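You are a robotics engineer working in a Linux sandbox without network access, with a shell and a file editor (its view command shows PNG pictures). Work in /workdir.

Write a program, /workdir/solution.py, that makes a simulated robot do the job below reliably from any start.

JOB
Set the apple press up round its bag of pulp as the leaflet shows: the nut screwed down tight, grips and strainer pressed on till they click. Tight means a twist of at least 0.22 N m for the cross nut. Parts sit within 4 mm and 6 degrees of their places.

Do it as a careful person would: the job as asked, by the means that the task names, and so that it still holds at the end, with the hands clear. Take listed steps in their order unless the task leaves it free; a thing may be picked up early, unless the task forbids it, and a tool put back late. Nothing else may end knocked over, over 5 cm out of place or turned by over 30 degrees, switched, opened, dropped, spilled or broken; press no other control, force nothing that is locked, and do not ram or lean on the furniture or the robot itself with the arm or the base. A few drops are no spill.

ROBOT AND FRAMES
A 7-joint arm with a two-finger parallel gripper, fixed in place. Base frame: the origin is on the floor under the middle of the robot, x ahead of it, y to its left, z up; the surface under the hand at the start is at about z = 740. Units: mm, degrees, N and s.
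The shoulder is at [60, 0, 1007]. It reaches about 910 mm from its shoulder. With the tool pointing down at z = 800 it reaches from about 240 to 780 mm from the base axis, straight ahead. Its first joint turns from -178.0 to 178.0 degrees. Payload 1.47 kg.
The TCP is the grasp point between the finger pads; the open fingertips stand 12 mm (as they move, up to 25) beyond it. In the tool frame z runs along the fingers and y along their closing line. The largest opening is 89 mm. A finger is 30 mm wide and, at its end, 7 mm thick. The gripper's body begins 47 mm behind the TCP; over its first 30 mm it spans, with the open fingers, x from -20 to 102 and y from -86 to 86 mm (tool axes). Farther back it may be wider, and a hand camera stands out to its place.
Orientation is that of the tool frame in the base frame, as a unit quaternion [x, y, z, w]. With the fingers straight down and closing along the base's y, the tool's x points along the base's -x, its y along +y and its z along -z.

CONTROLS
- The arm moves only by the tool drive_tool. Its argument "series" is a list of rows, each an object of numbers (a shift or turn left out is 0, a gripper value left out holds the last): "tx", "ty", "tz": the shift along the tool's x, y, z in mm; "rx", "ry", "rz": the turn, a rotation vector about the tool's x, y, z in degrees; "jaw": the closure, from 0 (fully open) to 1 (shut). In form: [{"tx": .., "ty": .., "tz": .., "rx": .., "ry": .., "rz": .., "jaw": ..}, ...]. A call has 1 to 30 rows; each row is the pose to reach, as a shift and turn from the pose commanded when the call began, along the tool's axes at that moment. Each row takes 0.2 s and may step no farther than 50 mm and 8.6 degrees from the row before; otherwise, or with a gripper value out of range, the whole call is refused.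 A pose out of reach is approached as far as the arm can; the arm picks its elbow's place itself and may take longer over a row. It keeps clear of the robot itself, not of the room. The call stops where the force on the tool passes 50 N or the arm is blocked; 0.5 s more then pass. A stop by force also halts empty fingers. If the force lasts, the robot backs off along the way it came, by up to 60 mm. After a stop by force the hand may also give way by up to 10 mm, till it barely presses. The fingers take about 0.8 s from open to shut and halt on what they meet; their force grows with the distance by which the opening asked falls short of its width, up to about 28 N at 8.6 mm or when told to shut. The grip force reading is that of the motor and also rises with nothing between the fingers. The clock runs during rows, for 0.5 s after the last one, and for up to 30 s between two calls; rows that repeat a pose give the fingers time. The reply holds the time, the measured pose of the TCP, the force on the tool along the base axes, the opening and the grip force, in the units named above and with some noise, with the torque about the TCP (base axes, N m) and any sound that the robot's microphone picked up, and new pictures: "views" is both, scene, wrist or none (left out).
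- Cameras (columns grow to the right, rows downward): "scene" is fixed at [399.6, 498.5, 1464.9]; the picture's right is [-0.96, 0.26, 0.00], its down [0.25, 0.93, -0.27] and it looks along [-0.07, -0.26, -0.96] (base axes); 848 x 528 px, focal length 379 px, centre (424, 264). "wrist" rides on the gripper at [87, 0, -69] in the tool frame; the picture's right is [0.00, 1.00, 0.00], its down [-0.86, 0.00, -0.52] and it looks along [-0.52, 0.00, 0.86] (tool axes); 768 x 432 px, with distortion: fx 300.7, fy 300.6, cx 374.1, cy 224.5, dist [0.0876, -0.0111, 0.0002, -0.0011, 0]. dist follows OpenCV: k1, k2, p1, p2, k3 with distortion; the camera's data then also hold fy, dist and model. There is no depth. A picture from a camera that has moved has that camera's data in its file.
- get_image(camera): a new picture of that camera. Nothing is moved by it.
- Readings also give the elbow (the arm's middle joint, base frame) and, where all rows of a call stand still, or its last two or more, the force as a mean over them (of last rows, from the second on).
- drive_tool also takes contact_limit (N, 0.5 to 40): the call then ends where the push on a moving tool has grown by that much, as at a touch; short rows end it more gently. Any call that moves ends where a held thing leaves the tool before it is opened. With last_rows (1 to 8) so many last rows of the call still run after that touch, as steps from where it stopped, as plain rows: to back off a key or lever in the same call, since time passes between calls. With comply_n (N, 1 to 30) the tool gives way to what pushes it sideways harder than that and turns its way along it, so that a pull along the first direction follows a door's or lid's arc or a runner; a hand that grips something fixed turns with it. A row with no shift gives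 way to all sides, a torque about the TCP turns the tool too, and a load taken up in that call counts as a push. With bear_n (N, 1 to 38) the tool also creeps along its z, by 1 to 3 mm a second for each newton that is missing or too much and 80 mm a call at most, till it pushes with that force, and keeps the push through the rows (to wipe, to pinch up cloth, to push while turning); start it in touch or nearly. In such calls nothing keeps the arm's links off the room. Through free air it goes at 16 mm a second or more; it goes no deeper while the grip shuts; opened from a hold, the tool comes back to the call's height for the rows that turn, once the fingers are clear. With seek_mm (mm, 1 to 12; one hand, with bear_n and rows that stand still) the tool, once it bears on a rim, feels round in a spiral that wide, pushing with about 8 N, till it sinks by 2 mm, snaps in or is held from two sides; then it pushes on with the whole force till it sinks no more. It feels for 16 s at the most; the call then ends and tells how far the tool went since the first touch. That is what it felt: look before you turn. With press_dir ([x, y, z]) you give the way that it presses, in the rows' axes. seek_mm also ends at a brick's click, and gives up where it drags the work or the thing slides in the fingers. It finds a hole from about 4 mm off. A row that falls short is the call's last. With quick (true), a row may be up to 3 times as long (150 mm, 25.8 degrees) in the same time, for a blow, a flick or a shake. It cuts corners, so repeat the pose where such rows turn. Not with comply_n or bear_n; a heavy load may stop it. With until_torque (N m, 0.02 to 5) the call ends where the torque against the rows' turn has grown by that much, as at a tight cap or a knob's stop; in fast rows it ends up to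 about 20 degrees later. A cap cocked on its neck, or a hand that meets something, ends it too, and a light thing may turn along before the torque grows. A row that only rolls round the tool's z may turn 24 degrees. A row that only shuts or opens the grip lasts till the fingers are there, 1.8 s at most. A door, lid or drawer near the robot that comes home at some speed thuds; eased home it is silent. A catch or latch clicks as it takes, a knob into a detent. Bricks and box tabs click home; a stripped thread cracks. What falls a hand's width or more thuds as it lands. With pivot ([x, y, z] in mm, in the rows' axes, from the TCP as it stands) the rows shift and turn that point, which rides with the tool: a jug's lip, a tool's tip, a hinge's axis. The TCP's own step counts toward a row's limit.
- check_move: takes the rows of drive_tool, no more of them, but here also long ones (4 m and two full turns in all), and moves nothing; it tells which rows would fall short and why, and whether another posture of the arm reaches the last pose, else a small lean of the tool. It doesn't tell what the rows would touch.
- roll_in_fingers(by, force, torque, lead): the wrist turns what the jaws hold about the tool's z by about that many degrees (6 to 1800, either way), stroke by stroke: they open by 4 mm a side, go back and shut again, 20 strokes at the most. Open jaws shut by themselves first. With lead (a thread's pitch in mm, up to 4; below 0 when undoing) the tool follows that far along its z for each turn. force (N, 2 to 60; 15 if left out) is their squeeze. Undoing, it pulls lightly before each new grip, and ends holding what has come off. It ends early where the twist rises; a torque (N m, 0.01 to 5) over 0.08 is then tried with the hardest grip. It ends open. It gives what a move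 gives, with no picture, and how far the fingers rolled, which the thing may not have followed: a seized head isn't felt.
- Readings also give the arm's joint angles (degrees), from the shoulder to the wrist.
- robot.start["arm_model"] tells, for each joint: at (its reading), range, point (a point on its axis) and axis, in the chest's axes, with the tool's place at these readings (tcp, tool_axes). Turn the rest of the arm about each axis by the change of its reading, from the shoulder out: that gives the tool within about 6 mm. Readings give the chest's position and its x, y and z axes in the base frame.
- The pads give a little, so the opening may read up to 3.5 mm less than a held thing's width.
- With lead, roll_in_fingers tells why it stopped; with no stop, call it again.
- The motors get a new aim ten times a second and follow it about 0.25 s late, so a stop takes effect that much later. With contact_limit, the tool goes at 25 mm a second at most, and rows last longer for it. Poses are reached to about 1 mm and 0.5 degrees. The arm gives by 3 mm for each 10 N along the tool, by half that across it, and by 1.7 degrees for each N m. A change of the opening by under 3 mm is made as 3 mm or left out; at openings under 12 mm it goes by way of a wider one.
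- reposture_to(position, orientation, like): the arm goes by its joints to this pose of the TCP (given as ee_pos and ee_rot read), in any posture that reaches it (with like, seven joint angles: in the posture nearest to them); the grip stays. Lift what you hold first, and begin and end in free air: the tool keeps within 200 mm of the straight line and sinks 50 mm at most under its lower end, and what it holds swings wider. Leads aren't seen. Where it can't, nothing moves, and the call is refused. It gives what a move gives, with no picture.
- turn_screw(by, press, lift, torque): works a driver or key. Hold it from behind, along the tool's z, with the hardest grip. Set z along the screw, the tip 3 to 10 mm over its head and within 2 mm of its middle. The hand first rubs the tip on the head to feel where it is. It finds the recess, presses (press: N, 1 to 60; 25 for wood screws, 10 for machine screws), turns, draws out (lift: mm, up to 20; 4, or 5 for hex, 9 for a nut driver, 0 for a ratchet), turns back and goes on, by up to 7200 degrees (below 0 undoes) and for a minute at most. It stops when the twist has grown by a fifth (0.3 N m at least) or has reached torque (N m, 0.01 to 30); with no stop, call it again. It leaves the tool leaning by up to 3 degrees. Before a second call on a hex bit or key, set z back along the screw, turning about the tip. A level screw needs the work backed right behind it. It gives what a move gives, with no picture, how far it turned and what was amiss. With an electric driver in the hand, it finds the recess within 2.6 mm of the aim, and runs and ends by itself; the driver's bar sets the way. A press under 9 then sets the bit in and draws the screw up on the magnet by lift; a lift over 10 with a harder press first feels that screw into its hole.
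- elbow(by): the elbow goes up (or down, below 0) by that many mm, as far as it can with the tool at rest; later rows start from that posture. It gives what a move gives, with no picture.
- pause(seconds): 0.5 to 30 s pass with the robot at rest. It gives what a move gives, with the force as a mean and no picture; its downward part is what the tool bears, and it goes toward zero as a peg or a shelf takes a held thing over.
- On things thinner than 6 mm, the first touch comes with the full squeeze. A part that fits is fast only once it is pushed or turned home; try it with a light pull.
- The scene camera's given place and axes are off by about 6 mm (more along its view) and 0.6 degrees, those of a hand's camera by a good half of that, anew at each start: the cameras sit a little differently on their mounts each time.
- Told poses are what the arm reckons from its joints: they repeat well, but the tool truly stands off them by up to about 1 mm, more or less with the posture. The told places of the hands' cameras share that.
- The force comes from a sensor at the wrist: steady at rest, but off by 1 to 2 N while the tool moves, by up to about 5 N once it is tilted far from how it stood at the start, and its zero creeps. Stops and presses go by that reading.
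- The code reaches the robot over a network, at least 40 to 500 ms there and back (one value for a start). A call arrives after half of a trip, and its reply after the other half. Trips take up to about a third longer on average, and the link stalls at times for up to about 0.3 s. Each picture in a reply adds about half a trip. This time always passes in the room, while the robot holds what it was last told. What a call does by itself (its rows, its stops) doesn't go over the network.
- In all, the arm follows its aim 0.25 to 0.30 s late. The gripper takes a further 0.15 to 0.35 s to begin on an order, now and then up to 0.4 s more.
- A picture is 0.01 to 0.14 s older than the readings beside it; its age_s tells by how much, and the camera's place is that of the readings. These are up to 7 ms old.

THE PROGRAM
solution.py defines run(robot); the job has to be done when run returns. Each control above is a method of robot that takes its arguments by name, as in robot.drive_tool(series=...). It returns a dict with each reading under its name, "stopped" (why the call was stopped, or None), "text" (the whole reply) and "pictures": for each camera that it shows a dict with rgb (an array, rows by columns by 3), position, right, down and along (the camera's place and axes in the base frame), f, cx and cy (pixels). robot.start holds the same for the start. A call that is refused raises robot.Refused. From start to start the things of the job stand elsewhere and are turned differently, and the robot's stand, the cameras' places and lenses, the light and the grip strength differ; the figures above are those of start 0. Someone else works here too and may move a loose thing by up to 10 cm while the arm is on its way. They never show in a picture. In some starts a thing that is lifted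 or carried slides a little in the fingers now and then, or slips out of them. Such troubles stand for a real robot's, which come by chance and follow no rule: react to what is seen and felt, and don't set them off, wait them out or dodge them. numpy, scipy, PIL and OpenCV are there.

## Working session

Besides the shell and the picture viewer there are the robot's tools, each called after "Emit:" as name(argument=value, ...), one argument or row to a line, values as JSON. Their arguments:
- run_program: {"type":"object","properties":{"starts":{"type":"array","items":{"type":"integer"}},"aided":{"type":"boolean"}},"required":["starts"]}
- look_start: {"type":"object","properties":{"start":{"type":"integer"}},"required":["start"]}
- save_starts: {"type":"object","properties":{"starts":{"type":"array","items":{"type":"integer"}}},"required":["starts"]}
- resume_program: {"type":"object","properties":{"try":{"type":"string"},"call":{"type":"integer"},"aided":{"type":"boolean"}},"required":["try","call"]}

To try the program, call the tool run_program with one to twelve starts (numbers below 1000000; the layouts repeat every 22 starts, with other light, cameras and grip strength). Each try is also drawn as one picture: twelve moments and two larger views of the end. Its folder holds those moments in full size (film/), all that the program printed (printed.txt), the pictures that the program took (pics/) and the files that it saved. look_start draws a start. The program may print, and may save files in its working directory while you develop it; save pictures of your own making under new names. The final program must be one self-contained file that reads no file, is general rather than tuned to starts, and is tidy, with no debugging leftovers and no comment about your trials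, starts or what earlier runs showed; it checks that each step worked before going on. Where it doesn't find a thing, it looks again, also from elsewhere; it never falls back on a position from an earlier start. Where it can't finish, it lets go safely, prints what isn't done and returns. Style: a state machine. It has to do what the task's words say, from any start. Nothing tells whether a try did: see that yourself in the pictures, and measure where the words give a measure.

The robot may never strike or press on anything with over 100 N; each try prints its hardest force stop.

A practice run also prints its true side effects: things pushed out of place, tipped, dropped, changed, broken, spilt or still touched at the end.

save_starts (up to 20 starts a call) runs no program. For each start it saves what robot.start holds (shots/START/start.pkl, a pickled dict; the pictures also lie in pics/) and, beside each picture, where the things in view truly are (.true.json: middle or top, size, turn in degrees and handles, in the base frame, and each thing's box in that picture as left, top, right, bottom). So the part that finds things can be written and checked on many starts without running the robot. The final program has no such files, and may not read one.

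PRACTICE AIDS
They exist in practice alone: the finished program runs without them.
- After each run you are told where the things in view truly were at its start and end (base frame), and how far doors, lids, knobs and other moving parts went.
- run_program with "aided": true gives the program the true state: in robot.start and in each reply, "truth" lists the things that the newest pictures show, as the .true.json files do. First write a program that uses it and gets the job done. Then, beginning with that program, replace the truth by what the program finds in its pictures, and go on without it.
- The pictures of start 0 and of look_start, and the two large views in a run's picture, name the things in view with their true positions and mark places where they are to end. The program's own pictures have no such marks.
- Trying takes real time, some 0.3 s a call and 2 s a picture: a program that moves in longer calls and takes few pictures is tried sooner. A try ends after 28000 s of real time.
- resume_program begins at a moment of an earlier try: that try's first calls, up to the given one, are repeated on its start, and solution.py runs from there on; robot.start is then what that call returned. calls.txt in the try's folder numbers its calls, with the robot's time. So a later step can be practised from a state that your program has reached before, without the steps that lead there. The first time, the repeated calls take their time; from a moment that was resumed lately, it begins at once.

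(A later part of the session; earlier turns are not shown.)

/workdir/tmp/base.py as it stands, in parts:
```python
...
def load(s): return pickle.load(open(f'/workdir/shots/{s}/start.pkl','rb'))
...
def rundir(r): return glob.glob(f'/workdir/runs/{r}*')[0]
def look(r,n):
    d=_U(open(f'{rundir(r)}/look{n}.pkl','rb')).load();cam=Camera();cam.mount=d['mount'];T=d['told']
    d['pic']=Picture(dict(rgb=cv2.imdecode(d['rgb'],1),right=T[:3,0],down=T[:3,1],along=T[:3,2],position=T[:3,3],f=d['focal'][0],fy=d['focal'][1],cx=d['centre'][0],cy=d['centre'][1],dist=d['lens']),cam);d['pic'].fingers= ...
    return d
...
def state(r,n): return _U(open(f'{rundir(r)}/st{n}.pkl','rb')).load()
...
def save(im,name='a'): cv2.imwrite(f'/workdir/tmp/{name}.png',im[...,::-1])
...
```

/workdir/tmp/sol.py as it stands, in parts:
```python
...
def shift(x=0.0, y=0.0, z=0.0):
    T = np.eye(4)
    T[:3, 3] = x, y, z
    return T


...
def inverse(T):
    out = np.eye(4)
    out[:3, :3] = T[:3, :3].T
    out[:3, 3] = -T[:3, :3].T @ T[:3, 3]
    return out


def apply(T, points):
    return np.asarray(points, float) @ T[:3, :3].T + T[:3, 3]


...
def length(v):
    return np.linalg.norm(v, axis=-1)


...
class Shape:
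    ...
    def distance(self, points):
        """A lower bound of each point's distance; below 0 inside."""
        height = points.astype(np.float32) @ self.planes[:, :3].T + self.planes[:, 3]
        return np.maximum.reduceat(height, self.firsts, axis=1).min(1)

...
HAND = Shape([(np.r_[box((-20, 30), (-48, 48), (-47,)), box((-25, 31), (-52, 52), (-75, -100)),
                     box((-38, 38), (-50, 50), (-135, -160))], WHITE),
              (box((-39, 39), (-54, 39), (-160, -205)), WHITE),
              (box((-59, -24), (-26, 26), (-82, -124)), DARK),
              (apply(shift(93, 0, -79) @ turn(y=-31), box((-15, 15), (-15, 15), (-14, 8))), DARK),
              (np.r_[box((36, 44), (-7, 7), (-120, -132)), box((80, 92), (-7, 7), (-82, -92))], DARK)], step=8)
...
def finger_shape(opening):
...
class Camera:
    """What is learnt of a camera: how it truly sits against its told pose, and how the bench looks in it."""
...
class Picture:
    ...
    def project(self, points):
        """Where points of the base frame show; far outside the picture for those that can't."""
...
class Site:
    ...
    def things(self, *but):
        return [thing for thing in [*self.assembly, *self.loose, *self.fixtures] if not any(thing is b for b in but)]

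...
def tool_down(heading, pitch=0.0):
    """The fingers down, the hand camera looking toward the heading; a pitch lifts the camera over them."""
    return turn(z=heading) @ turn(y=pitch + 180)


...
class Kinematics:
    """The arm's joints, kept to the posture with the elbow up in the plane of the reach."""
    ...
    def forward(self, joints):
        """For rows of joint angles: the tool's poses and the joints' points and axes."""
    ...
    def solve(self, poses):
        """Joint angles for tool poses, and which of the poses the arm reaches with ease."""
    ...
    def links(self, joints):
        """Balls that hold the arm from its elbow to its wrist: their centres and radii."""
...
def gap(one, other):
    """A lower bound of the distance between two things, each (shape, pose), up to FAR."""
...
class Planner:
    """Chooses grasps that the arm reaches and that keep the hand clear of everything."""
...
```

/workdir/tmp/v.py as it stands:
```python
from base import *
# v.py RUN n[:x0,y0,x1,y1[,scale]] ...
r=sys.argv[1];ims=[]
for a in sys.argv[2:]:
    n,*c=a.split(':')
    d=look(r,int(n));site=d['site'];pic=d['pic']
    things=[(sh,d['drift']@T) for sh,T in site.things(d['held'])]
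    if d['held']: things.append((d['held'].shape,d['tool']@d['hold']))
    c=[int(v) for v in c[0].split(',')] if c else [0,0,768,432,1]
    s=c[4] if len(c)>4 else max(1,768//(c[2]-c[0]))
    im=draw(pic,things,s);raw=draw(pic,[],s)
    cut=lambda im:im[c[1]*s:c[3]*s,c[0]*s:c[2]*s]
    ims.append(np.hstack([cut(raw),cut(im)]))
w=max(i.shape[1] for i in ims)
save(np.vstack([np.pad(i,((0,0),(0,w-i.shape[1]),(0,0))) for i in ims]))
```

View /workdir/tmp/a.png

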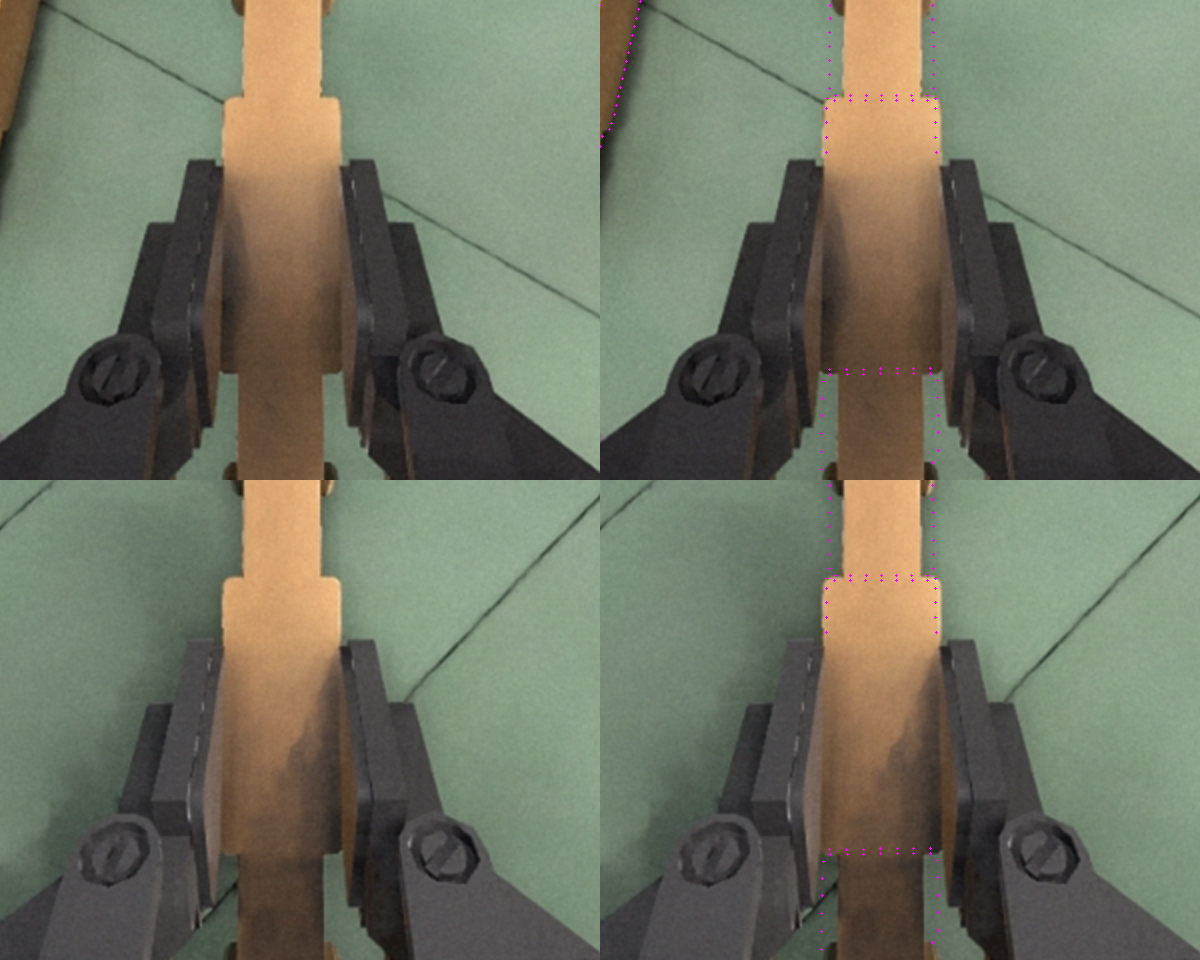

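```bash
cd /workdir; for r in 026_start66 026_start67 026_start70 026_start71 026_start74 026_start75; do echo $r $(ls runs/$r | grep -c look) $(ls runs/$r/pics 2>/dev/null | wc -l) $(ls runs/$r | grep look | sed 's/look//;s/.pkl//' | sort -n | tr '\n' ' '); done; df -h /workdir | tail -1; ./lg 026_start67 0 140 300; ./lg 026_start67 470 520 400;  ./lg 026_start71 345 420 400
```

```text
026_start66 73 0 35 39 47 68 76 95 103 107 118 126 141 149 153 161 189 197 201 207 211 219 223 231 235 244 248 255 259 266 281 288 292 299 303 311 315 321 325 334 338 345 349 357 361 371 383 391 395 402 438 442 450 464 476 479 488 492 498 502 514 517 521 525 529 533 541 545 552 556 564 568 575 579 591
026_start67 19 0 223 245 253 318 327 349 387 396 411 419 433 441 468 509 521 529 646 675 686
026_start70 51 0 35 42 63 70 91 99 113 120 179 215 253 262 266 273 278 285 301 309 313 320 324 333 337 348 357 361 368 373 386 394 398 405 444 448 456 471 485 500 510 518 522 533 548 551 558 562 570 574 582 586 597
026_start71 73 0 35 43 64 73 94 102 116 123 138 146 150 157 186 194 198 205 212 216 225 229 240 248 252 262 271 275 282 286 294 298 305 309 317 321 328 332 340 344 351 355 364 368 378 391 395 399 403 410 414 454 458 466 470 477 481 493 496 505 512 519 523 536 539 548 552 559 563 571 575 582 587 591 607
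026_start74 87 0 35 44 48 53 65 72 80 91 98 102 107 111 119 123 130 134 141 145 154 158 166 170 183 190 194 201 205 218 222 226 230 238 242 249 253 261 266 274 279 287 291 298 302 309 313 320 324 333 337 344 348 355 359 366 371 382 390 394 401 409 442 446 453 458 465 469 483 486 494 498 508 515 519 526 530 543 546 554 559 567 572 579 583 590 597 601 612
026_start75 28 0 35 48 56 116 144 153 320 352 368 376 391 399 406 412 439 448 453 476 543 551 582 590 594 639 647 651 658 669
/dev/vda        252G  4.2G   77G   6% /

survey #0: | look 4 | look 7 | look 10 | look 13 | look 16 | look 19 | look 23 | look 27 | look 31 | TROUBLE the press isn't seen well
survey #31: | look 36 | look 39 | look 42 | look 45 | look 48 | look 52 | look 56 | look 60 | look 64 | TROUBLE the press isn't seen well
survey #64: | look 69 | look 72 | look 75 | look 78 | REFUSED reposture_to it found no way there; nothing moved | drive_tool.out of reach, approached as far as the arm can: row 10 (row 10: the arm would meet the robot's body; short by 10.0 mm and 1.0 degrees) | REFUSED reposture_to it found no way t
survey #100: | look 105 | look 108 | look 111 | look 114 | look 117 | look 120 | look 124 | look 128 | look 132 | TROUBLE the press isn't seen well
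survey #132: | look 137 | look 140 | look 143 | look 146 | look 149 | look 152 | look 156 | look 160 | look 164 | survey [450.1 376.8 739.1 0.0 0.0 45.0] [-2.0 -1.9 4.2 0.3 -0.0 0.3] []

lower #471: | lowered 0 0.77 True [0.00 0.00]
inspect #474: | look 475 | press [-0.01 -0.33 0.20 0.00 0.17 0.03] | placed 0.81 [0.46 -0.19 -0.77 -0.06 -0.17 -0.00]
plan #475: | plan nut tip it upright 3.76 [65.4 436.2 754.2] [-58.0 -3.6 26.8] [-0.64 -0.77]
approach #475: | drive_tool.out of reach, approached as far as the arm can: row 5 (row 5: the arm would meet the robot's body; short by 35.0 mm and 0.0 degrees) | look 479 | seen 0.78 [1.5 -0.5 -0.0]
grasp #479: | grasp 9.70 9.60 [7.0 -0.8 -4.9 0.1 0.2 0.1] [0.5 1.4 -1.1]
tip #485: | TROUBLE it met something as it was tipped
search #489: | look 493 | look 497 | look 501 | searched []
plan #501: | plan nut tip it upright 4.57 [66.8 435.6 754.2] [-58.0 -3.6 26.8] [-0.64 -0.77]
approach #501: | drive_tool.out of reach, approached as far as the arm can: row 5 (row 5: the arm would meet the robot's body; short by 31.0 mm and 0.0 degrees) | look 505 | seen 0.78 [5.0 10.7 0.0]
plan #505: | plan nut tip it upright 4.14 [71.8 446.3 754.2] [58.0 3.1 32.4] [0.77 -0.64]
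approach #505: | drive_tool.out of reach, approached as far as the arm can: row 5 (row 5: the arm would meet the robot's body; short by 24.0 mm and 0.0 degrees) | look 509 | seen 0.70 [0.85 0.26 0.59]
grasp #509: | grasp 10.10 9.60 [-0.14 0.32 0.29 0.03 0.14 -0.39] [0.6 0.9 -1.2]
tip #514: | tipped 10.10 [-0.70 -0.90 -0.40] [0.00 -0.11 0.07]
plan #517: | plan nut fit it 0.55 [94.1 474.3 759.0] [-0.0 0.0 4.0] [-0.00 -1.00]
approach #517: | look 521 | seen 0.68 [-1.6 -1.9 0.3]

lower #347: | lowered 0 0.83 True [0.00 0.00]
inspect #350: | look 351 | press [-0.13 -0.10 0.13 0.05 0.20 -0.03] | placed 0.77 [0.42 -0.11 -0.62 0.04 -0.01 0.00]
plan #351: | plan nut shift it on the bench 0.60 [360.5 527.9 753.8] [0.0 12.0 12.0] [0.00 0.00]
approach #351: | look 355 | seen 0.72 [0.80 -0.40 0.13]
grasp #355: | grasp 24.00 24.00 [-0.30 0.18 0.82 -0.08 -0.14 -0.28] [0.00 -0.10 0.00]
lift #361: | lifted 24.00 [-0.2 -0.4 -2.7] [0.06 -0.02 0.00] | look 364 | hold 0.69 0 [1.0 -0.2 -2.4 -0.8 0.6 0.0]
line_up #367: | look 368 | hold 0.62 0.03 [1.2 -0.3 -2.5 -1.4 0.5 0.2]
lower #371: | lowered 0 2.67 True [0.00 0.00]
plan #374: | plan nut tip it upright 4.78 [499.6 257.0 753.5] [58.0 -5.9 21.9] [-0.64 -0.77]
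approach #374: | look 378 | seen 0.66 [-0.0 -1.1 0.1]
grasp #378: | grasp 10.00 9.60 [-0.32 0.14 -0.65 0.10 -0.09 -0.24] [-0.20 -1.00 0.60]
tip #383: | drive_tool.stops so far: 1 | TROUBLE it met something as it was tipped
recover #384: | pause.stops so far: 1 | drive_tool.stops so far: 1 | drive_tool.stops so far: 1
search #387: | drive_tool.stops so far: 1 | reposture_to.stops so far: 1 | drive_tool.stops so far: 1 | drive_tool.stops so far: 1 | look 391 | drive_tool.stops so far: 1 | reposture_to.stops so far: 1 | drive_tool.stops so far: 1 | drive_tool.stops so far: 1 | look 395 | drive_tool.stops so far: 1 | reposture_to.stops so far: 1 | drive_tool.stops so far: 1 | drive_tool.stops so far: 1 | look 399 
plan #399: | plan nut fit it 0.36 [517.8 225.8 759.0] [-0.0 0.0 4.0] [-0.00 -1.00]
approach #399: | drive_tool.stops so far: 1 | reposture_to.stops so far: 1 | drive_tool.stops so far: 1 | drive_tool.stops so far: 1 | look 403 | seen 0.66 [-0.21 0.22 0.13]
grasp #403: | drive_tool.stops so far: 1 | drive_tool.stops so far: 1 | drive_tool.stops so far: 1 | drive_tool.stops so far: 1 | grasp 30.40 30.00 [-0.23 0.02 0.53 0.07 0.08 0.17] [0.4 -1.4 0.2]
lift #407: | drive_tool.stops so far: 1 | drive_tool.stops so far: 1 | lifted 30.40 [0.0 -0.9 -2.7] [0.13 0.01 0.00] | drive_tool.stops so far: 1 | look 410 | hold 0.68 0 [1.5 -0.2 -1.9 -0.0 0.7 -0.1]
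carry #410: | drive_tool.stops so far: 1 | reposture_to.stops so far: 1 | drive_tool.stops so far: 1
line_up #413: | drive_tool.stops so far: 1 | look 414 | hold 0.72 0 [1.3 -0.2 -2.0 -0.0 0.4 -0.2] | press [-0.40 0.06 0.09 0.06 0.21 -0.07] | frame [0.00 0.00 0.00 0.00 0.00 0.00] [-0.13 0.17 -0.00 0.00 0.00 0.00] | drive_tool.stops so far: 1 | drive_tool.stops so far: 1 | drive_tool.stops so far: 1
lower #417: | drive_tool.stops so far: 1 | lowered 0 0.47 True [0.00 0.00]
start_thread #418: | drive_tool.stops so far: 1 | started z 271.07 j7 168.20 F [-3.3 -1.2 0.3] T [0.14 0.03 0.04] 30.40 None
release #419: | drive_tool.stops so far: 1 | drive_tool.stops so far: 1
```

```bash
cd /workdir; ./lg 026_start70 128 175 400; ./lg 026_start74 198 232 400;  ./lg 026_start75 258 290 400; ./lg 026_start66 505 530 400
```

```text
inspect #130: | look 131 | press [-0.1 0.3 1.1 -0.1 0.0 0.2] | placed 0.85 [-0.15 -0.23 -0.93 -0.07 -0.15 -0.00]
plan #131: | plan half plate fit it 2.53 [439.2 -323.6 756.6] [38.0 -14.6 23.2] [-0.34 -0.94]
approach #131: | look 135 | seen 0.85 [-0.05 0.72 0.30]
grasp #135: | grasp 0.00 22.00 [0.14 0.01 -0.19 -0.23 0.08 0.06] [-0.10 -0.30 0.80] | TROUBLE the fingers didn't close on it
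search #142: | look 146 | look 150 | look 154 | searched []
plan #154: | plan half plate fit it 2.77 [476.5 -270.4 757.2] [38.0 -13.1 24.1] [0.50 -0.87]
approach #154: | look 158 | seen 0.82 [0.05 0.14 0.18]
grasp #158: | grasp 22.10 22.00 [-0.17 0.29 -0.26 -0.17 0.08 0.27] [-0.30 -0.80 0.90]
lift #163: | lifted 22.10 [-0.10 -0.50 -1.00] [0.02 -0.04 -0.01] | look 166 | hold 0.70 0.06 [-0.5 -0.0 2.9 -0.3 -26.2 0.0]
line_up #169: | look 170 | hold 0.82 0.03 [0.7 0.0 2.3 -0.1 -27.6 -0.0] | press [-0.03 0.62 0.82 0.09 0.02 -0.04] | frame [0.20 -0.09 0.00 0.00 0.00 0.91] [0.02 -0.09 0.00 0.00 0.00 0.07]
lower #174: | lowered 0 0.13 True [0.00 0.00]

inspect #200: | look 201 | press [-1.2 0.6 -0.1 0.2 0.1 -0.2] | placed 0.85 [0.26 -0.09 0.58 -0.34 -0.06 0.19]
plan #201: | plan block fit it 3.19 [310.4 -581.3 751.3] [8.6 0.0 12.2] [-0.34 -0.94]
approach #201: | look 205 | seen 0.73 [-0.38 -0.27 0.13]
grasp #205: | grasp 0.00 22.00 [0.13 -0.21 -0.04 0.14 0.22 -0.06] [-0.20 0.40 0.00] | TROUBLE the fingers didn't close on it
search #214: | look 218 | look 222 | look 226 | searched []
plan #226: | plan block fit it 3.24 [313.7 -453.2 751.1] [-8.6 0.0 12.2] [-0.34 -0.94]
approach #226: | look 230 | seen 0.83 [-0.48 -0.16 0.12]
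grasp #230: | grasp 22.00 22.00 [0.11 0.43 0.17 -0.00 0.17 -0.15] [-0.30 0.30 -0.10]

inspect #260: | look 261 | press [-0.65 0.16 0.31 0.07 0.06 -0.09] | placed 0.86 [0.21 0.42 0.40 0.08 0.15 -0.27]
plan #261: | plan block fit it 3.32 [573.7 -438.2 751.4] [38.0 0.0 12.0] [-0.00 -1.00]
approach #261: | look 265 | seen 0.75 [0.08 -0.03 0.18]
grasp #265: | grasp 0.00 22.00 [0.04 0.66 0.07 0.09 -0.38 0.24] [0.30 0.40 -0.30] | TROUBLE the fingers didn't close on it
search #273: | look 277 | look 281 | look 285 | searched []
plan #285: | plan block fit it 3.26 [551.9 -385.7 751.0] [-38.0 0.0 12.0] [-0.00 -1.00]
approach #285: | look 289 | seen 0.78 [-0.34 0.37 0.18]
grasp #289: | grasp 22.00 22.00 [-0.03 0.60 -0.21 0.21 -0.18 -0.14] [0.40 0.40 -0.30]

inspect #513: | look 514 | press [-0.81 0.06 -0.28 -0.00 -0.02 0.28] | placed 0.93 [-0.1 -0.1 2.5 0.4 0.1 -0.0] | nut back 0.05
plan #514: | plan dish fit it 2.33 [200.0 343.4 761.9] [-48.5 -1.4 27.1] [-0.17 -0.98]
approach #514: | look 517 | seen 0.37 [-2.1 -1.4 -0.7]
search #517: | look 521 | look 525 | look 529 | searched []
plan #529: | plan dish fit it 2.28 [199.3 344.1 761.3] [-48.5 1.4 27.1] [-0.17 -0.98]
approach #529: | look 533 | seen 0.69 [-0.38 -0.32 0.10]
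```

```bash
cd /workdir; sed -n 378,392p runs/026_start71/calls.txt | cut -c1-400; grep -l "stops so far" runs/*/log.txt; grep -c "out of reach" runs/026*/log.txt; grep -h "out of reach" runs/026*/log.txt | cut -c1-200; grep -c REFUSED runs/026*/log.txt; cat runs/026_start71/printed.txt | tail
```

```text
378 707.5 s drive_tool
379 709.4 s drive_tool
380 710.4 s drive_tool
381 711.4 s drive_tool
382 714.0 s drive_tool
383 715.2 s drive_tool
384 719.2 s drive_tool
385 720.8 s pause
386 722.4 s drive_tool
387 724.2 s drive_tool
388 726.6 s drive_tool
389 729.1 s reposture_to
390 730.7 s drive_tool
391 731.5 s drive_tool
392 733.3 s drive_tool
runs/018_start5/log.txt
runs/026_start71/log.txt
runs/026_start66/log.txt:0
runs/026_start67/log.txt:5
runs/026_start68/log.txt:0
runs/026_start69/log.txt:0
runs/026_start70/log.txt:0
runs/026_start71/log.txt:0
runs/026_start72/log.txt:0
runs/026_start73/log.txt:0
runs/026_start74/log.txt:0
runs/026_start75/log.txt:0
runs/026_start76/log.txt:0
runs/026_start77/log.txt:0
      drive_tool.out of reach, approached as far as the arm can: row 10 (row 10: the arm would meet the robot's body; short by 10.0 mm and 1.0 degrees)
      drive_tool.out of reach, approached as far as the arm can: row 3 (row 3: the arm would meet the robot's body; short by 33.0 mm and 0.0 degrees)
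      drive_tool.out of reach, approached as far as the arm can: row 5 (row 5: the arm would meet the robot's body; short by 35.0 mm and 0.0 degrees)
      drive_tool.out of reach, approached as far as the arm can: row 5 (row 5: the arm would meet the robot's body; short by 31.0 mm and 0.0 degrees)
      drive_tool.out of reach, approached as far as the arm can: row 5 (row 5: the arm would meet the robot's body; short by 24.0 mm and 0.0 degrees)
runs/026_start66/log.txt:0
runs/026_start67/log.txt:3
runs/026_start68/log.txt:0
runs/026_start69/log.txt:3
runs/026_start70/log.txt:0
runs/026_start71/log.txt:1
runs/026_start72/log.txt:0
runs/026_start73/log.txt:0
runs/026_start74/log.txt:0
runs/026_start75/log.txt:0
runs/026_start76/log.txt:1
runs/026_start77/log.txt:0
nut: it met something as it was tipped
The press is set up.
```

```bash
cd /workdir/tmp; OMP_NUM_THREADS=1 python3 v.py 026_start71 378 391 
```

```text
(no output)
```

View /workdir/tmp/a.png

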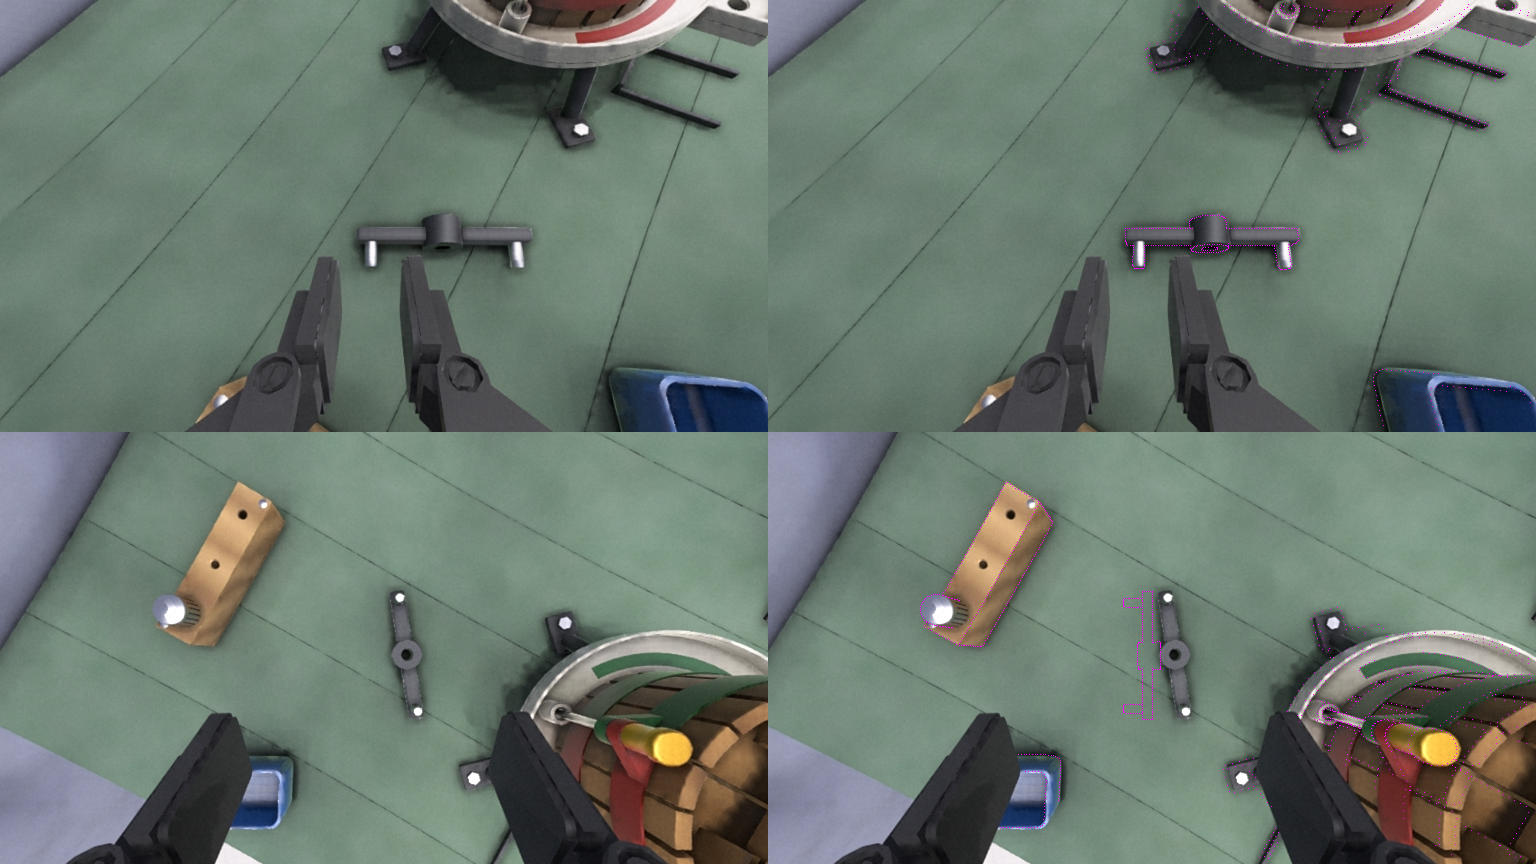

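```bash
cd /workdir/tmp; cat > t1.py <<'E'
from base import *
for r,n,s in (('026_start71',378,5),('026_start67',509,1)):
    d=look(r,n);site=d['site'];m=d['move'];K=Kinematics(load(s));pl=Planner(site,K)
    print(r,'shoulder',K.shoulder)
    for pose in [m.origin]+m.route:
        T=pose@m.tool;j,ok=K.solve(T)
        c,rad=K.links(j[0])
        gaps={getattr(t,'kind','fix'):min(gap((HAND,T),tuple(t)),gap((finger_shape(10),T),tuple(t))) for t in site.things(m.part)}
        arm=min((sh.distance(apply(inverse(P),c))-rad).min() for sh,P in site.things(m.part))
        _,pts,_=K.forward(j)
        print(T[:3,3],T[:3,2],j[0].round(),ok,'arm',round(arm),'hand low',round(apply(T,HAND.corners)[:,2].min()-740,1),'fing low',round(apply(T,finger_shape(10).corners)[:,2].min()-740,1),{k:round(float(v)) for k,v in gaps.items() if v<16},'mast',length(pts[0,[3,5,6],:2]-K.MAST).round())
print(load(1)['arm_model']);print(load(1)['chest position'],load(5)['chest position'])
E
OMP_NUM_THREADS=1 python3 t1.py; ls ../shots
```

```text
026_start71 shoulder [  59.9    0.2 1006.9]
[539.38 303.97 775.02] [ 0.38 -0.66 -0.64] [ 49.  47.   0.  89. -49.  73. 137.] [ True] arm 62 hand low 42.5 fing low 7.8 {'rack': 7, 'strainer': 11} mast [335. 584. 640.]
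[544.82 294.6  784.37] [ 0.29 -0.5  -0.82] [ 43.  39.   0.  97. -40.  60. 128.] [ True] arm 110 hand low 71.4 fing low 15.8 {} mast [334. 584. 646.]
[551.28 283.49 790.6 ] [ 0.17 -0.3  -0.94] [ 36.  33.   0. 102. -26.  50. 114.] [ True] arm 97 hand low 87.9 fing low 22.5 {} mast [337. 590. 657.]
[558.32 271.37 793.29] [ 0.04 -0.08 -1.  ] [ 30.  31.   0. 104.  -7.  45.  95.] [ True] arm 50 hand low 98.4 fing low 27.7 {} mast [346. 602. 673.]
[565.45 259.09 792.27] [-0.09  0.15 -0.98] [ 24.  32.   0. 103.  14.  47.  74.] [ True] arm 44 hand low 93.3 fing low 25.6 {} mast [361. 625. 693.]
[572.19 247.48 787.61] [-0.21  0.37 -0.91] [18. 36.  0. 98. 30. 55. 58.] [ True] arm 29 hand low 63.0 fing low 19.2 {} mast [387. 661. 715.]
[578.09 237.33 779.64] [-0.32  0.56 -0.77] [11. 43.  0. 90. 41. 68. 48.] [ True] arm -13 hand low 23.6 fing low 11.3 {} mast [420. 702. 737.]
026_start67 shoulder [  60.1     0.09 1007.2 ]
[  8.88 460.5  769.9 ] [ 0.4   0.5  -0.77] [104.  17.   0. 138. -93.  31. -41.] [ True] arm 178 hand low 13.8 fing low 1.6 {} mast [141. 199. 233.]
[ 14.86 467.98 781.41] [ 0.26  0.33 -0.91] [ 97.  15.   0. 137. -61.  20. -77.] [ True] arm 150 hand low 56.7 fing low 12.9 {} mast [159. 230. 272.]
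[ 22.48 477.51 790.05] [ 0.11  0.14 -0.98] [  96.   15.    0.  133.  -16.   26. -121.] [ True] arm 149 hand low 91.1 fing low 23.4 {} mast [161. 251. 319.]
[ 31.23 488.45 795.24] [-0.06 -0.07 -1.  ] [  92.   21.    0.  120.    5.   43. -143.] [ True] arm 161 hand low 100.3 fing low 29.6 {} mast [164. 310. 370.]
[ 40.49 500.04 796.63] [-0.21 -0.27 -0.94] [  87.   31.    0.  103.   13.   63. -152.] [ True] arm 149 hand low 93.9 fing low 28.6 {} mast [182. 386. 422.]
[ 49.65 511.49 794.14] [-0.36 -0.45 -0.82] [  83.   44.    0.   83.   18.   84. -155.] [ True] arm 114 hand low 81.2 fing low 25.5 {'strainer': 12} mast [215. 464. 470.]
[ 58.08 522.03 787.94] [-0.48 -0.6  -0.64] [  79.   64.    0.   54.   22.  107. -154.] [ True] arm 93 hand low 55.4 fing low 20.8 {'rack': 9, 'strainer': 6} mast [253. 536. 511.]
{'at': [69.94, -44.26, -41.55, 115.72, -27.81, 99.06, -147.14], 'range': [[-175.0, 175.0], [-116.0, 118.0], [-175.0, 175.0], [-3.0, 181.0], [-175.0, 175.0], [-95.0, 178.0], [-175.0, 175.0]], 'point': [[60.0, 0.0, 0.0], [60.0, 0.0, 0.0], [-10.1, -192.1, 209.9], [32.2, -177.6, 237.3], [327.2, -31.5, 359.6], [327.2, -31.5, 359.6], [391.2, 9.9, 262.7]], 'axis': [[0.0, 0.0, 1.0], [-0.9393, 0.343, 0.0], [-0.2394, -0.6555, 0.7162], [-0.54, 0.703, 0.4629], [0.8309, 0.5331, 0.1597], [-0.5404, 0.8414, 0.0027], [0.0005, 0.0035, -1.0]], 'slides': [False, False, False, False, False, False, False], 'tcp': [391.3, 10.4, 112.9], 'tool_axes': [[-1.0, 0.0026, -0.0005], [0.0026, 1.0, 0.0035], [0.0005, 0.0035, -1.0]]}
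[0.1, 0.1, 1007.2] [-0.1, 0.2, 1006.9]
0
1
10
11
12
13
14
15
16
17
18
19
2
20
21
22
23
24
25
26
27
28
29
3
30
31
32
33
34
35
36
37
38
39
4
5
6
7
8
9
900
901
902
903
904
905
906
907
908
909
910
911
912
913
914
915
916
917
918
919
```

```bash
cd /workdir/tmp; cat > t2.py <<'E'
from base import *
ims=[]
for s in (1,67-44,7,13):
    d=load(s);p=Picture(d['pictures']['scene'],Camera());im=p.rgb.astype(np.uint8).copy()
    for z in range(700,1500,50):
        q=p.project(np.array([-110,160,z]));cv2.circle(im,tuple(q.round().astype(int)),2,(255,0,255),-1)
        q=p.project(np.array([60,0,min(z,1007)]));cv2.circle(im,tuple(q.round().astype(int)),2,(0,255,255),-1)
    print(s,p.pose[:3,3]);ims.append(im)
save(np.vstack([np.hstack(ims[:2]),np.hstack(ims[2:])]))
E
OMP_NUM_THREADS=1 python3 t2.py
```

```text
1 [ 220.2  497.8 1465.1]
23 [ 400.5  498.  1465.1]
7 [ 222.2 -495.5 1467.5]
13 [ 399.2  498.  1465. ]
```

View /workdir/tmp/a.png

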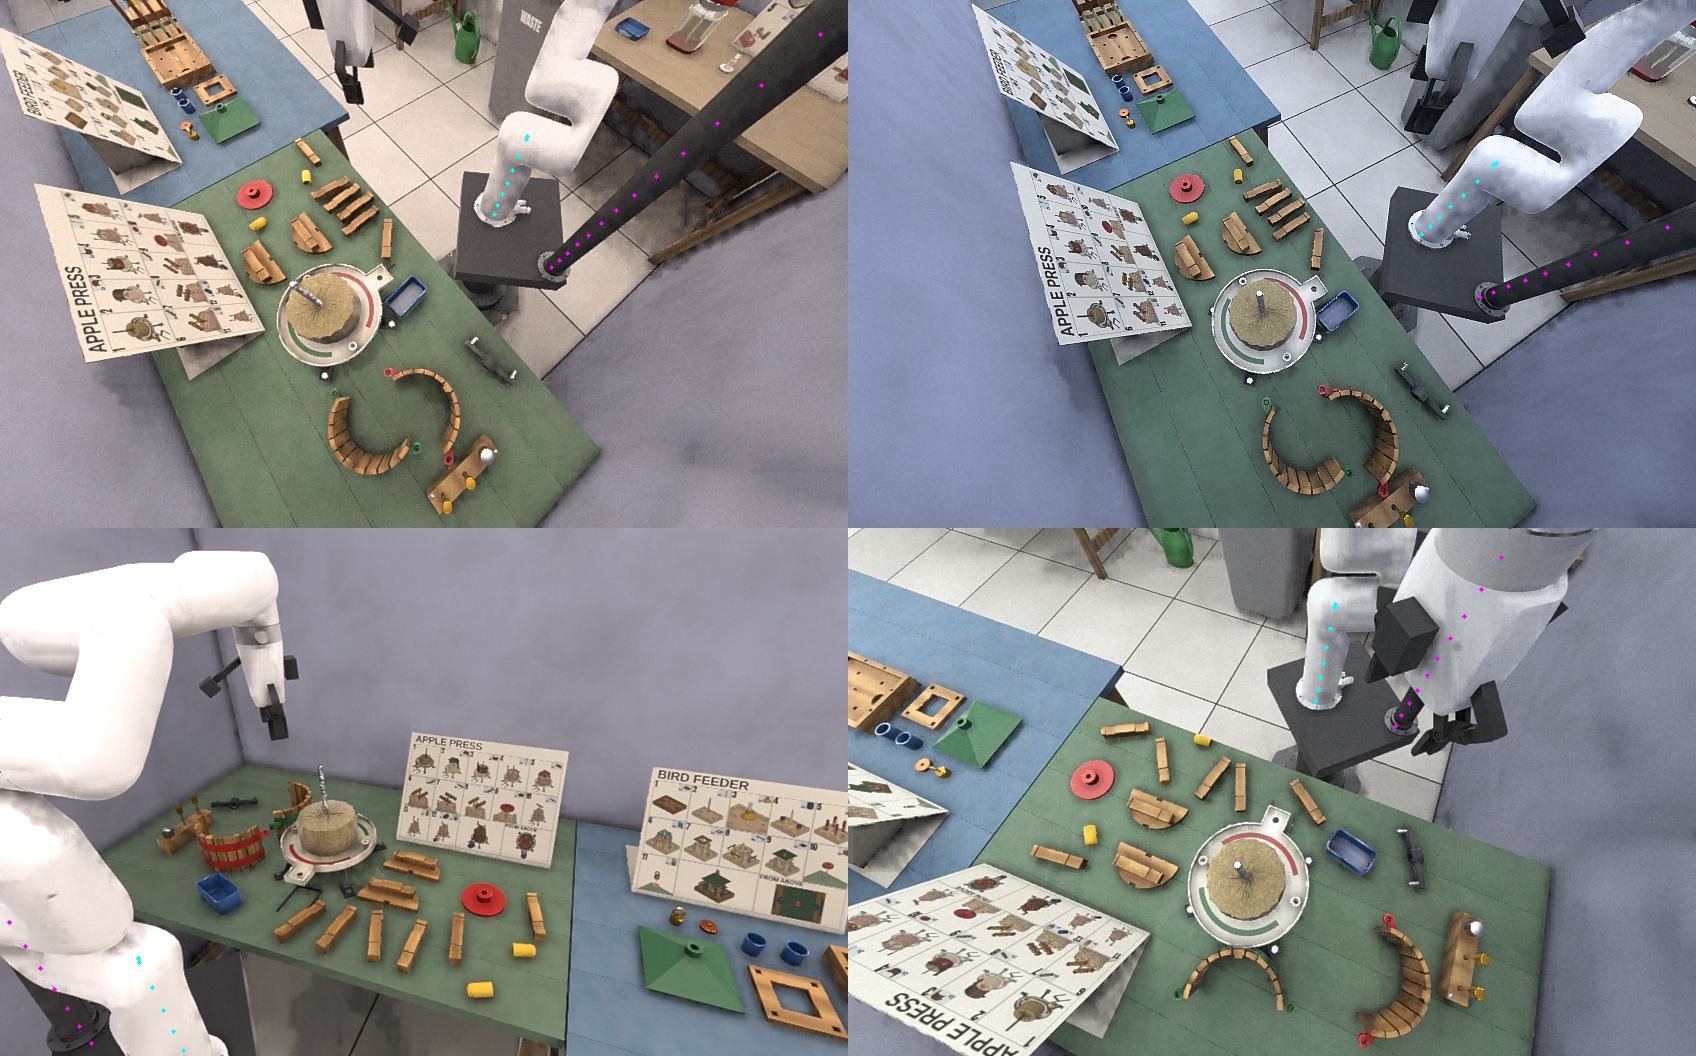

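```bash
cd /workdir/tmp; cat > t1.py <<'E'
from base import *
d=look('026_start67',509);site=d['site'];m=d['move'];K=Kinematics(load(1));pl=Planner(site,K)
def md(T):
    j,ok=K.solve(T);_,p,a=K.forward(j);p=p[0]
    c,rad=K.links(j[0])
    return j[0].round(),ok,length(np.linspace(p[3],p[5],7)[:,:2]-K.MAST).round(),(length(c[:,:2]-K.MAST)-rad).round()
print('reached hover',*md(d['tool']))
print('grasp ok',*md(m.origin@m.tool))
st=state('026_start67',[int(f.split('st')[-1][:-4]) for f in glob.glob(rundir('026_start67')+'/st4[78]*.pkl')][0])
print(glob.glob(rundir('026_start67')+'/st4[78]*.pkl'))
for f in glob.glob(rundir('026_start67')+'/st4[78]*.pkl'):
    try: st=state('026_start67',int(f.split('st')[-1][:-4]))
    except Exception as e: print(f,e);continue
    if st['d']['move']:
        g=st['d']['grasped_at'];print(f,'goal',*md(g));print('reached',*md(g@shift(7,-.8,-4.9)))
d=look('026_start71',378);site=d['site'];m=d['move'];K=Kinematics(load(5))
j,ok=K.solve(m.route[-1]@m.tool);c,rad=K.links(j[0])
for t in site.things(m.part):
    sh,P=t;g=(sh.distance(apply(inverse(P),c))-rad)
    if g.min()<30: print(getattr(t,'kind',''),g.round())
print(c)
E
OMP_NUM_THREADS=1 python3 t1.py
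```

```text
reached hover [111.  -7.   0. 146. -65.  37. -68.] [ True] [221. 180. 144. 116. 103. 111. 135.] [136.  73.  57.  49.  50.  57.  71. 117. 114.]
grasp ok [104.  17.   0. 138. -93.  31. -41.] [ True] [141. 129. 127. 135. 151. 173. 199.] [ 56. 137. 124. 111.  97.  80.  61. 150. 165.]
['/workdir/runs/026_start67/st471.pkl', '/workdir/runs/026_start67/st486.pkl', '/workdir/runs/026_start67/st475.pkl']
/workdir/runs/026_start67/st471.pkl goal [ 3. 58.  0. 64. -1. 49.  6.] [ True] [469. 521. 573. 627. 680. 734. 788.] [384. 726. 684. 642. 596. 546. 487. 824. 783.]
reached [ 3. 59.  0. 60. -1. 51.  6.] [ True] [471. 523. 577. 631. 685. 739. 794.] [386. 732. 689. 646. 599. 548. 488. 830. 789.]
/workdir/runs/026_start67/st486.pkl goal [  95.    6.    0.  158. -127.   39.  163.] [ True] [181. 168. 159. 155. 156. 162. 173.] [ 96. 111. 108. 106. 102.  95.  84.  98. 132.]
reached [  95.    4.    0.  158. -126.   37.  161.] [ True] [187. 172. 161. 156. 156. 162. 174.] [102. 112. 109. 106. 102.  96.  86.  99. 132.]
green half [185.  26.  68. 109. 147. 181. 212.  22.   5.]
red half [185.  26.  68. 109. 147. 181. 212.  65.  21.]
pin [185.  27.  64. 105. 143. 176. 213.  63.  21.]
half plate [182.  19.  57.  98. 136. 170. 201.  23.  26.]
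half plate [174.  20.  57.  98. 136. 170. 201.  74.  25.]
block [162.  -1.  41.  82. 120. 154. 185.  25.  32.]
block [142.  20.  29.  66. 104. 138. 169.  99.  50.]
block [181. -13.  29.  66. 104. 138. 169.  24.  21.]
block [130.  -4.   9.  50.  88. 122. 153.  25.  32.]
thrust plate [118.   6.   1.  24.  62.  96. 127.  69.  48.]
[[ 294.96   47.15 1183.35]
 [ 589.65  106.02 1001.64]
 [ 550.79   98.26 1039.79]
 [ 511.94   90.5  1077.94]
 [ 473.08   82.74 1116.08]
 [ 434.23   74.98 1154.23]
 [ 391.84   66.52 1195.84]
 [ 649.13  115.15  947.98]
 [ 608.09  130.04  948.  ]]
```

```bash
cd /workdir/tmp; cat > t1.py <<'E'
from base import *
K=Kinematics(load(1))
st=state('026_start67',486);g=st['d']['grasped_at']@shift(7,-.8,-4.9)
def info(T):
    j,ok=K.solve(T);_,p,a=K.forward(j);p=p[0];c,rad=K.links(j[0])
    print(j[0].round(),ok,'wrist',(p[5]-K.shoulder).round(),'to shoulder',length(p[5]-K.shoulder).round(),'balls to column',(length((c-K.shoulder)[:,:2])-rad).round(),'hand to column',length((apply(T,HAND.corners)-K.shoulder)[:,:2]).min().round(), 'hand mast',length(apply(T,HAND.corners)[:,:2]-K.MAST).min().round())
info(g)
info(shift(240,0,800)@tool_down(180))
for r in (260,280,300,320): info(shift(r,0,800)@tool_down(180))
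# distribution of j4 in past moves
for r in sorted(glob.glob('/workdir/runs/026*')):
    mx=[]
    for f in glob.glob(r+'/st*.pkl'):
        try: s=state(r.split('/')[-1],int(f.split('st')[-1][:-4]))
        except Exception: continue
        if s['d']['grasped_at'] is not None: mx.append(K.solve(s['d']['grasped_at'])[0][0][3])
    print(r[-7:],np.sort(np.unique(np.round(mx)))[-3:])
E
OMP_NUM_THREADS=1 python3 t1.py
```

```text
[  95.    4.    0.  158. -126.   37.  161.] [ True] wrist [-22. 251. -12.] to shoulder 252.0 balls to column [-14. 190. 176. 162. 145. 123.  94. 209. 221.] hand to column 213.0 hand mast 121.0
[ -0. -51.   0. 186.  -0.  45.  -0.] [False] wrist [104.  -0.  40.] to shoulder 111.0 balls to column [109.  42.   7. -29. -42.  -8.  25. 138.  92.] hand to column 124.0 hand mast 320.0
[ -0. -41.   0. 182.  -0.  39.  -0.] [False] wrist [124.  -0.  40.] to shoulder 130.0 balls to column [ 68.  62.  31.  -1. -36. -44. -16. 158. 112.] hand to column 143.0 hand mast 339.0
[ -0. -34.   0. 178.  -0.  36.  -0.] [False] wrist [144.  -0.  40.] to shoulder 149.0 balls to column [ 33.  82.  54.  25.  -7. -44. -51. 178. 132.] hand to column 163.0 hand mast 357.0
[ -0. -27.   0. 174.  -0.  33.  -0.] [ True] wrist [164.  -0.  40.] to shoulder 169.0 balls to column [  3. 102.  76.  49.  19. -16. -59. 198. 152.] hand to column 183.0 hand mast 376.0
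[ -0. -22.   0. 171.  -0.  31.  -0.] [ True] wrist [184.  -0.  40.] to shoulder 188.0 balls to column [-24. 122.  97.  72.  43.   9. -32. 218. 172.] hand to column 203.0 hand mast 394.0
start66 [118. 120. 143.]
start67 [153. 155. 158.]
start68 [134. 148. 152.]
start69 [135. 151. 156.]
start70 [155. 163. 168.]
start71 [149. 154. 160.]
start72 [140. 161. 168.]
start73 [117. 133. 135.]
start74 [151. 161. 166.]
start75 [148. 160. 163.]
start76 [161. 162. 170.]
start77 [151. 161. 169.]
```

```bash
cd /workdir/tmp; OMP_NUM_THREADS=1 python3 v.py 026_start66 517 533
```

```text
(no output)
```

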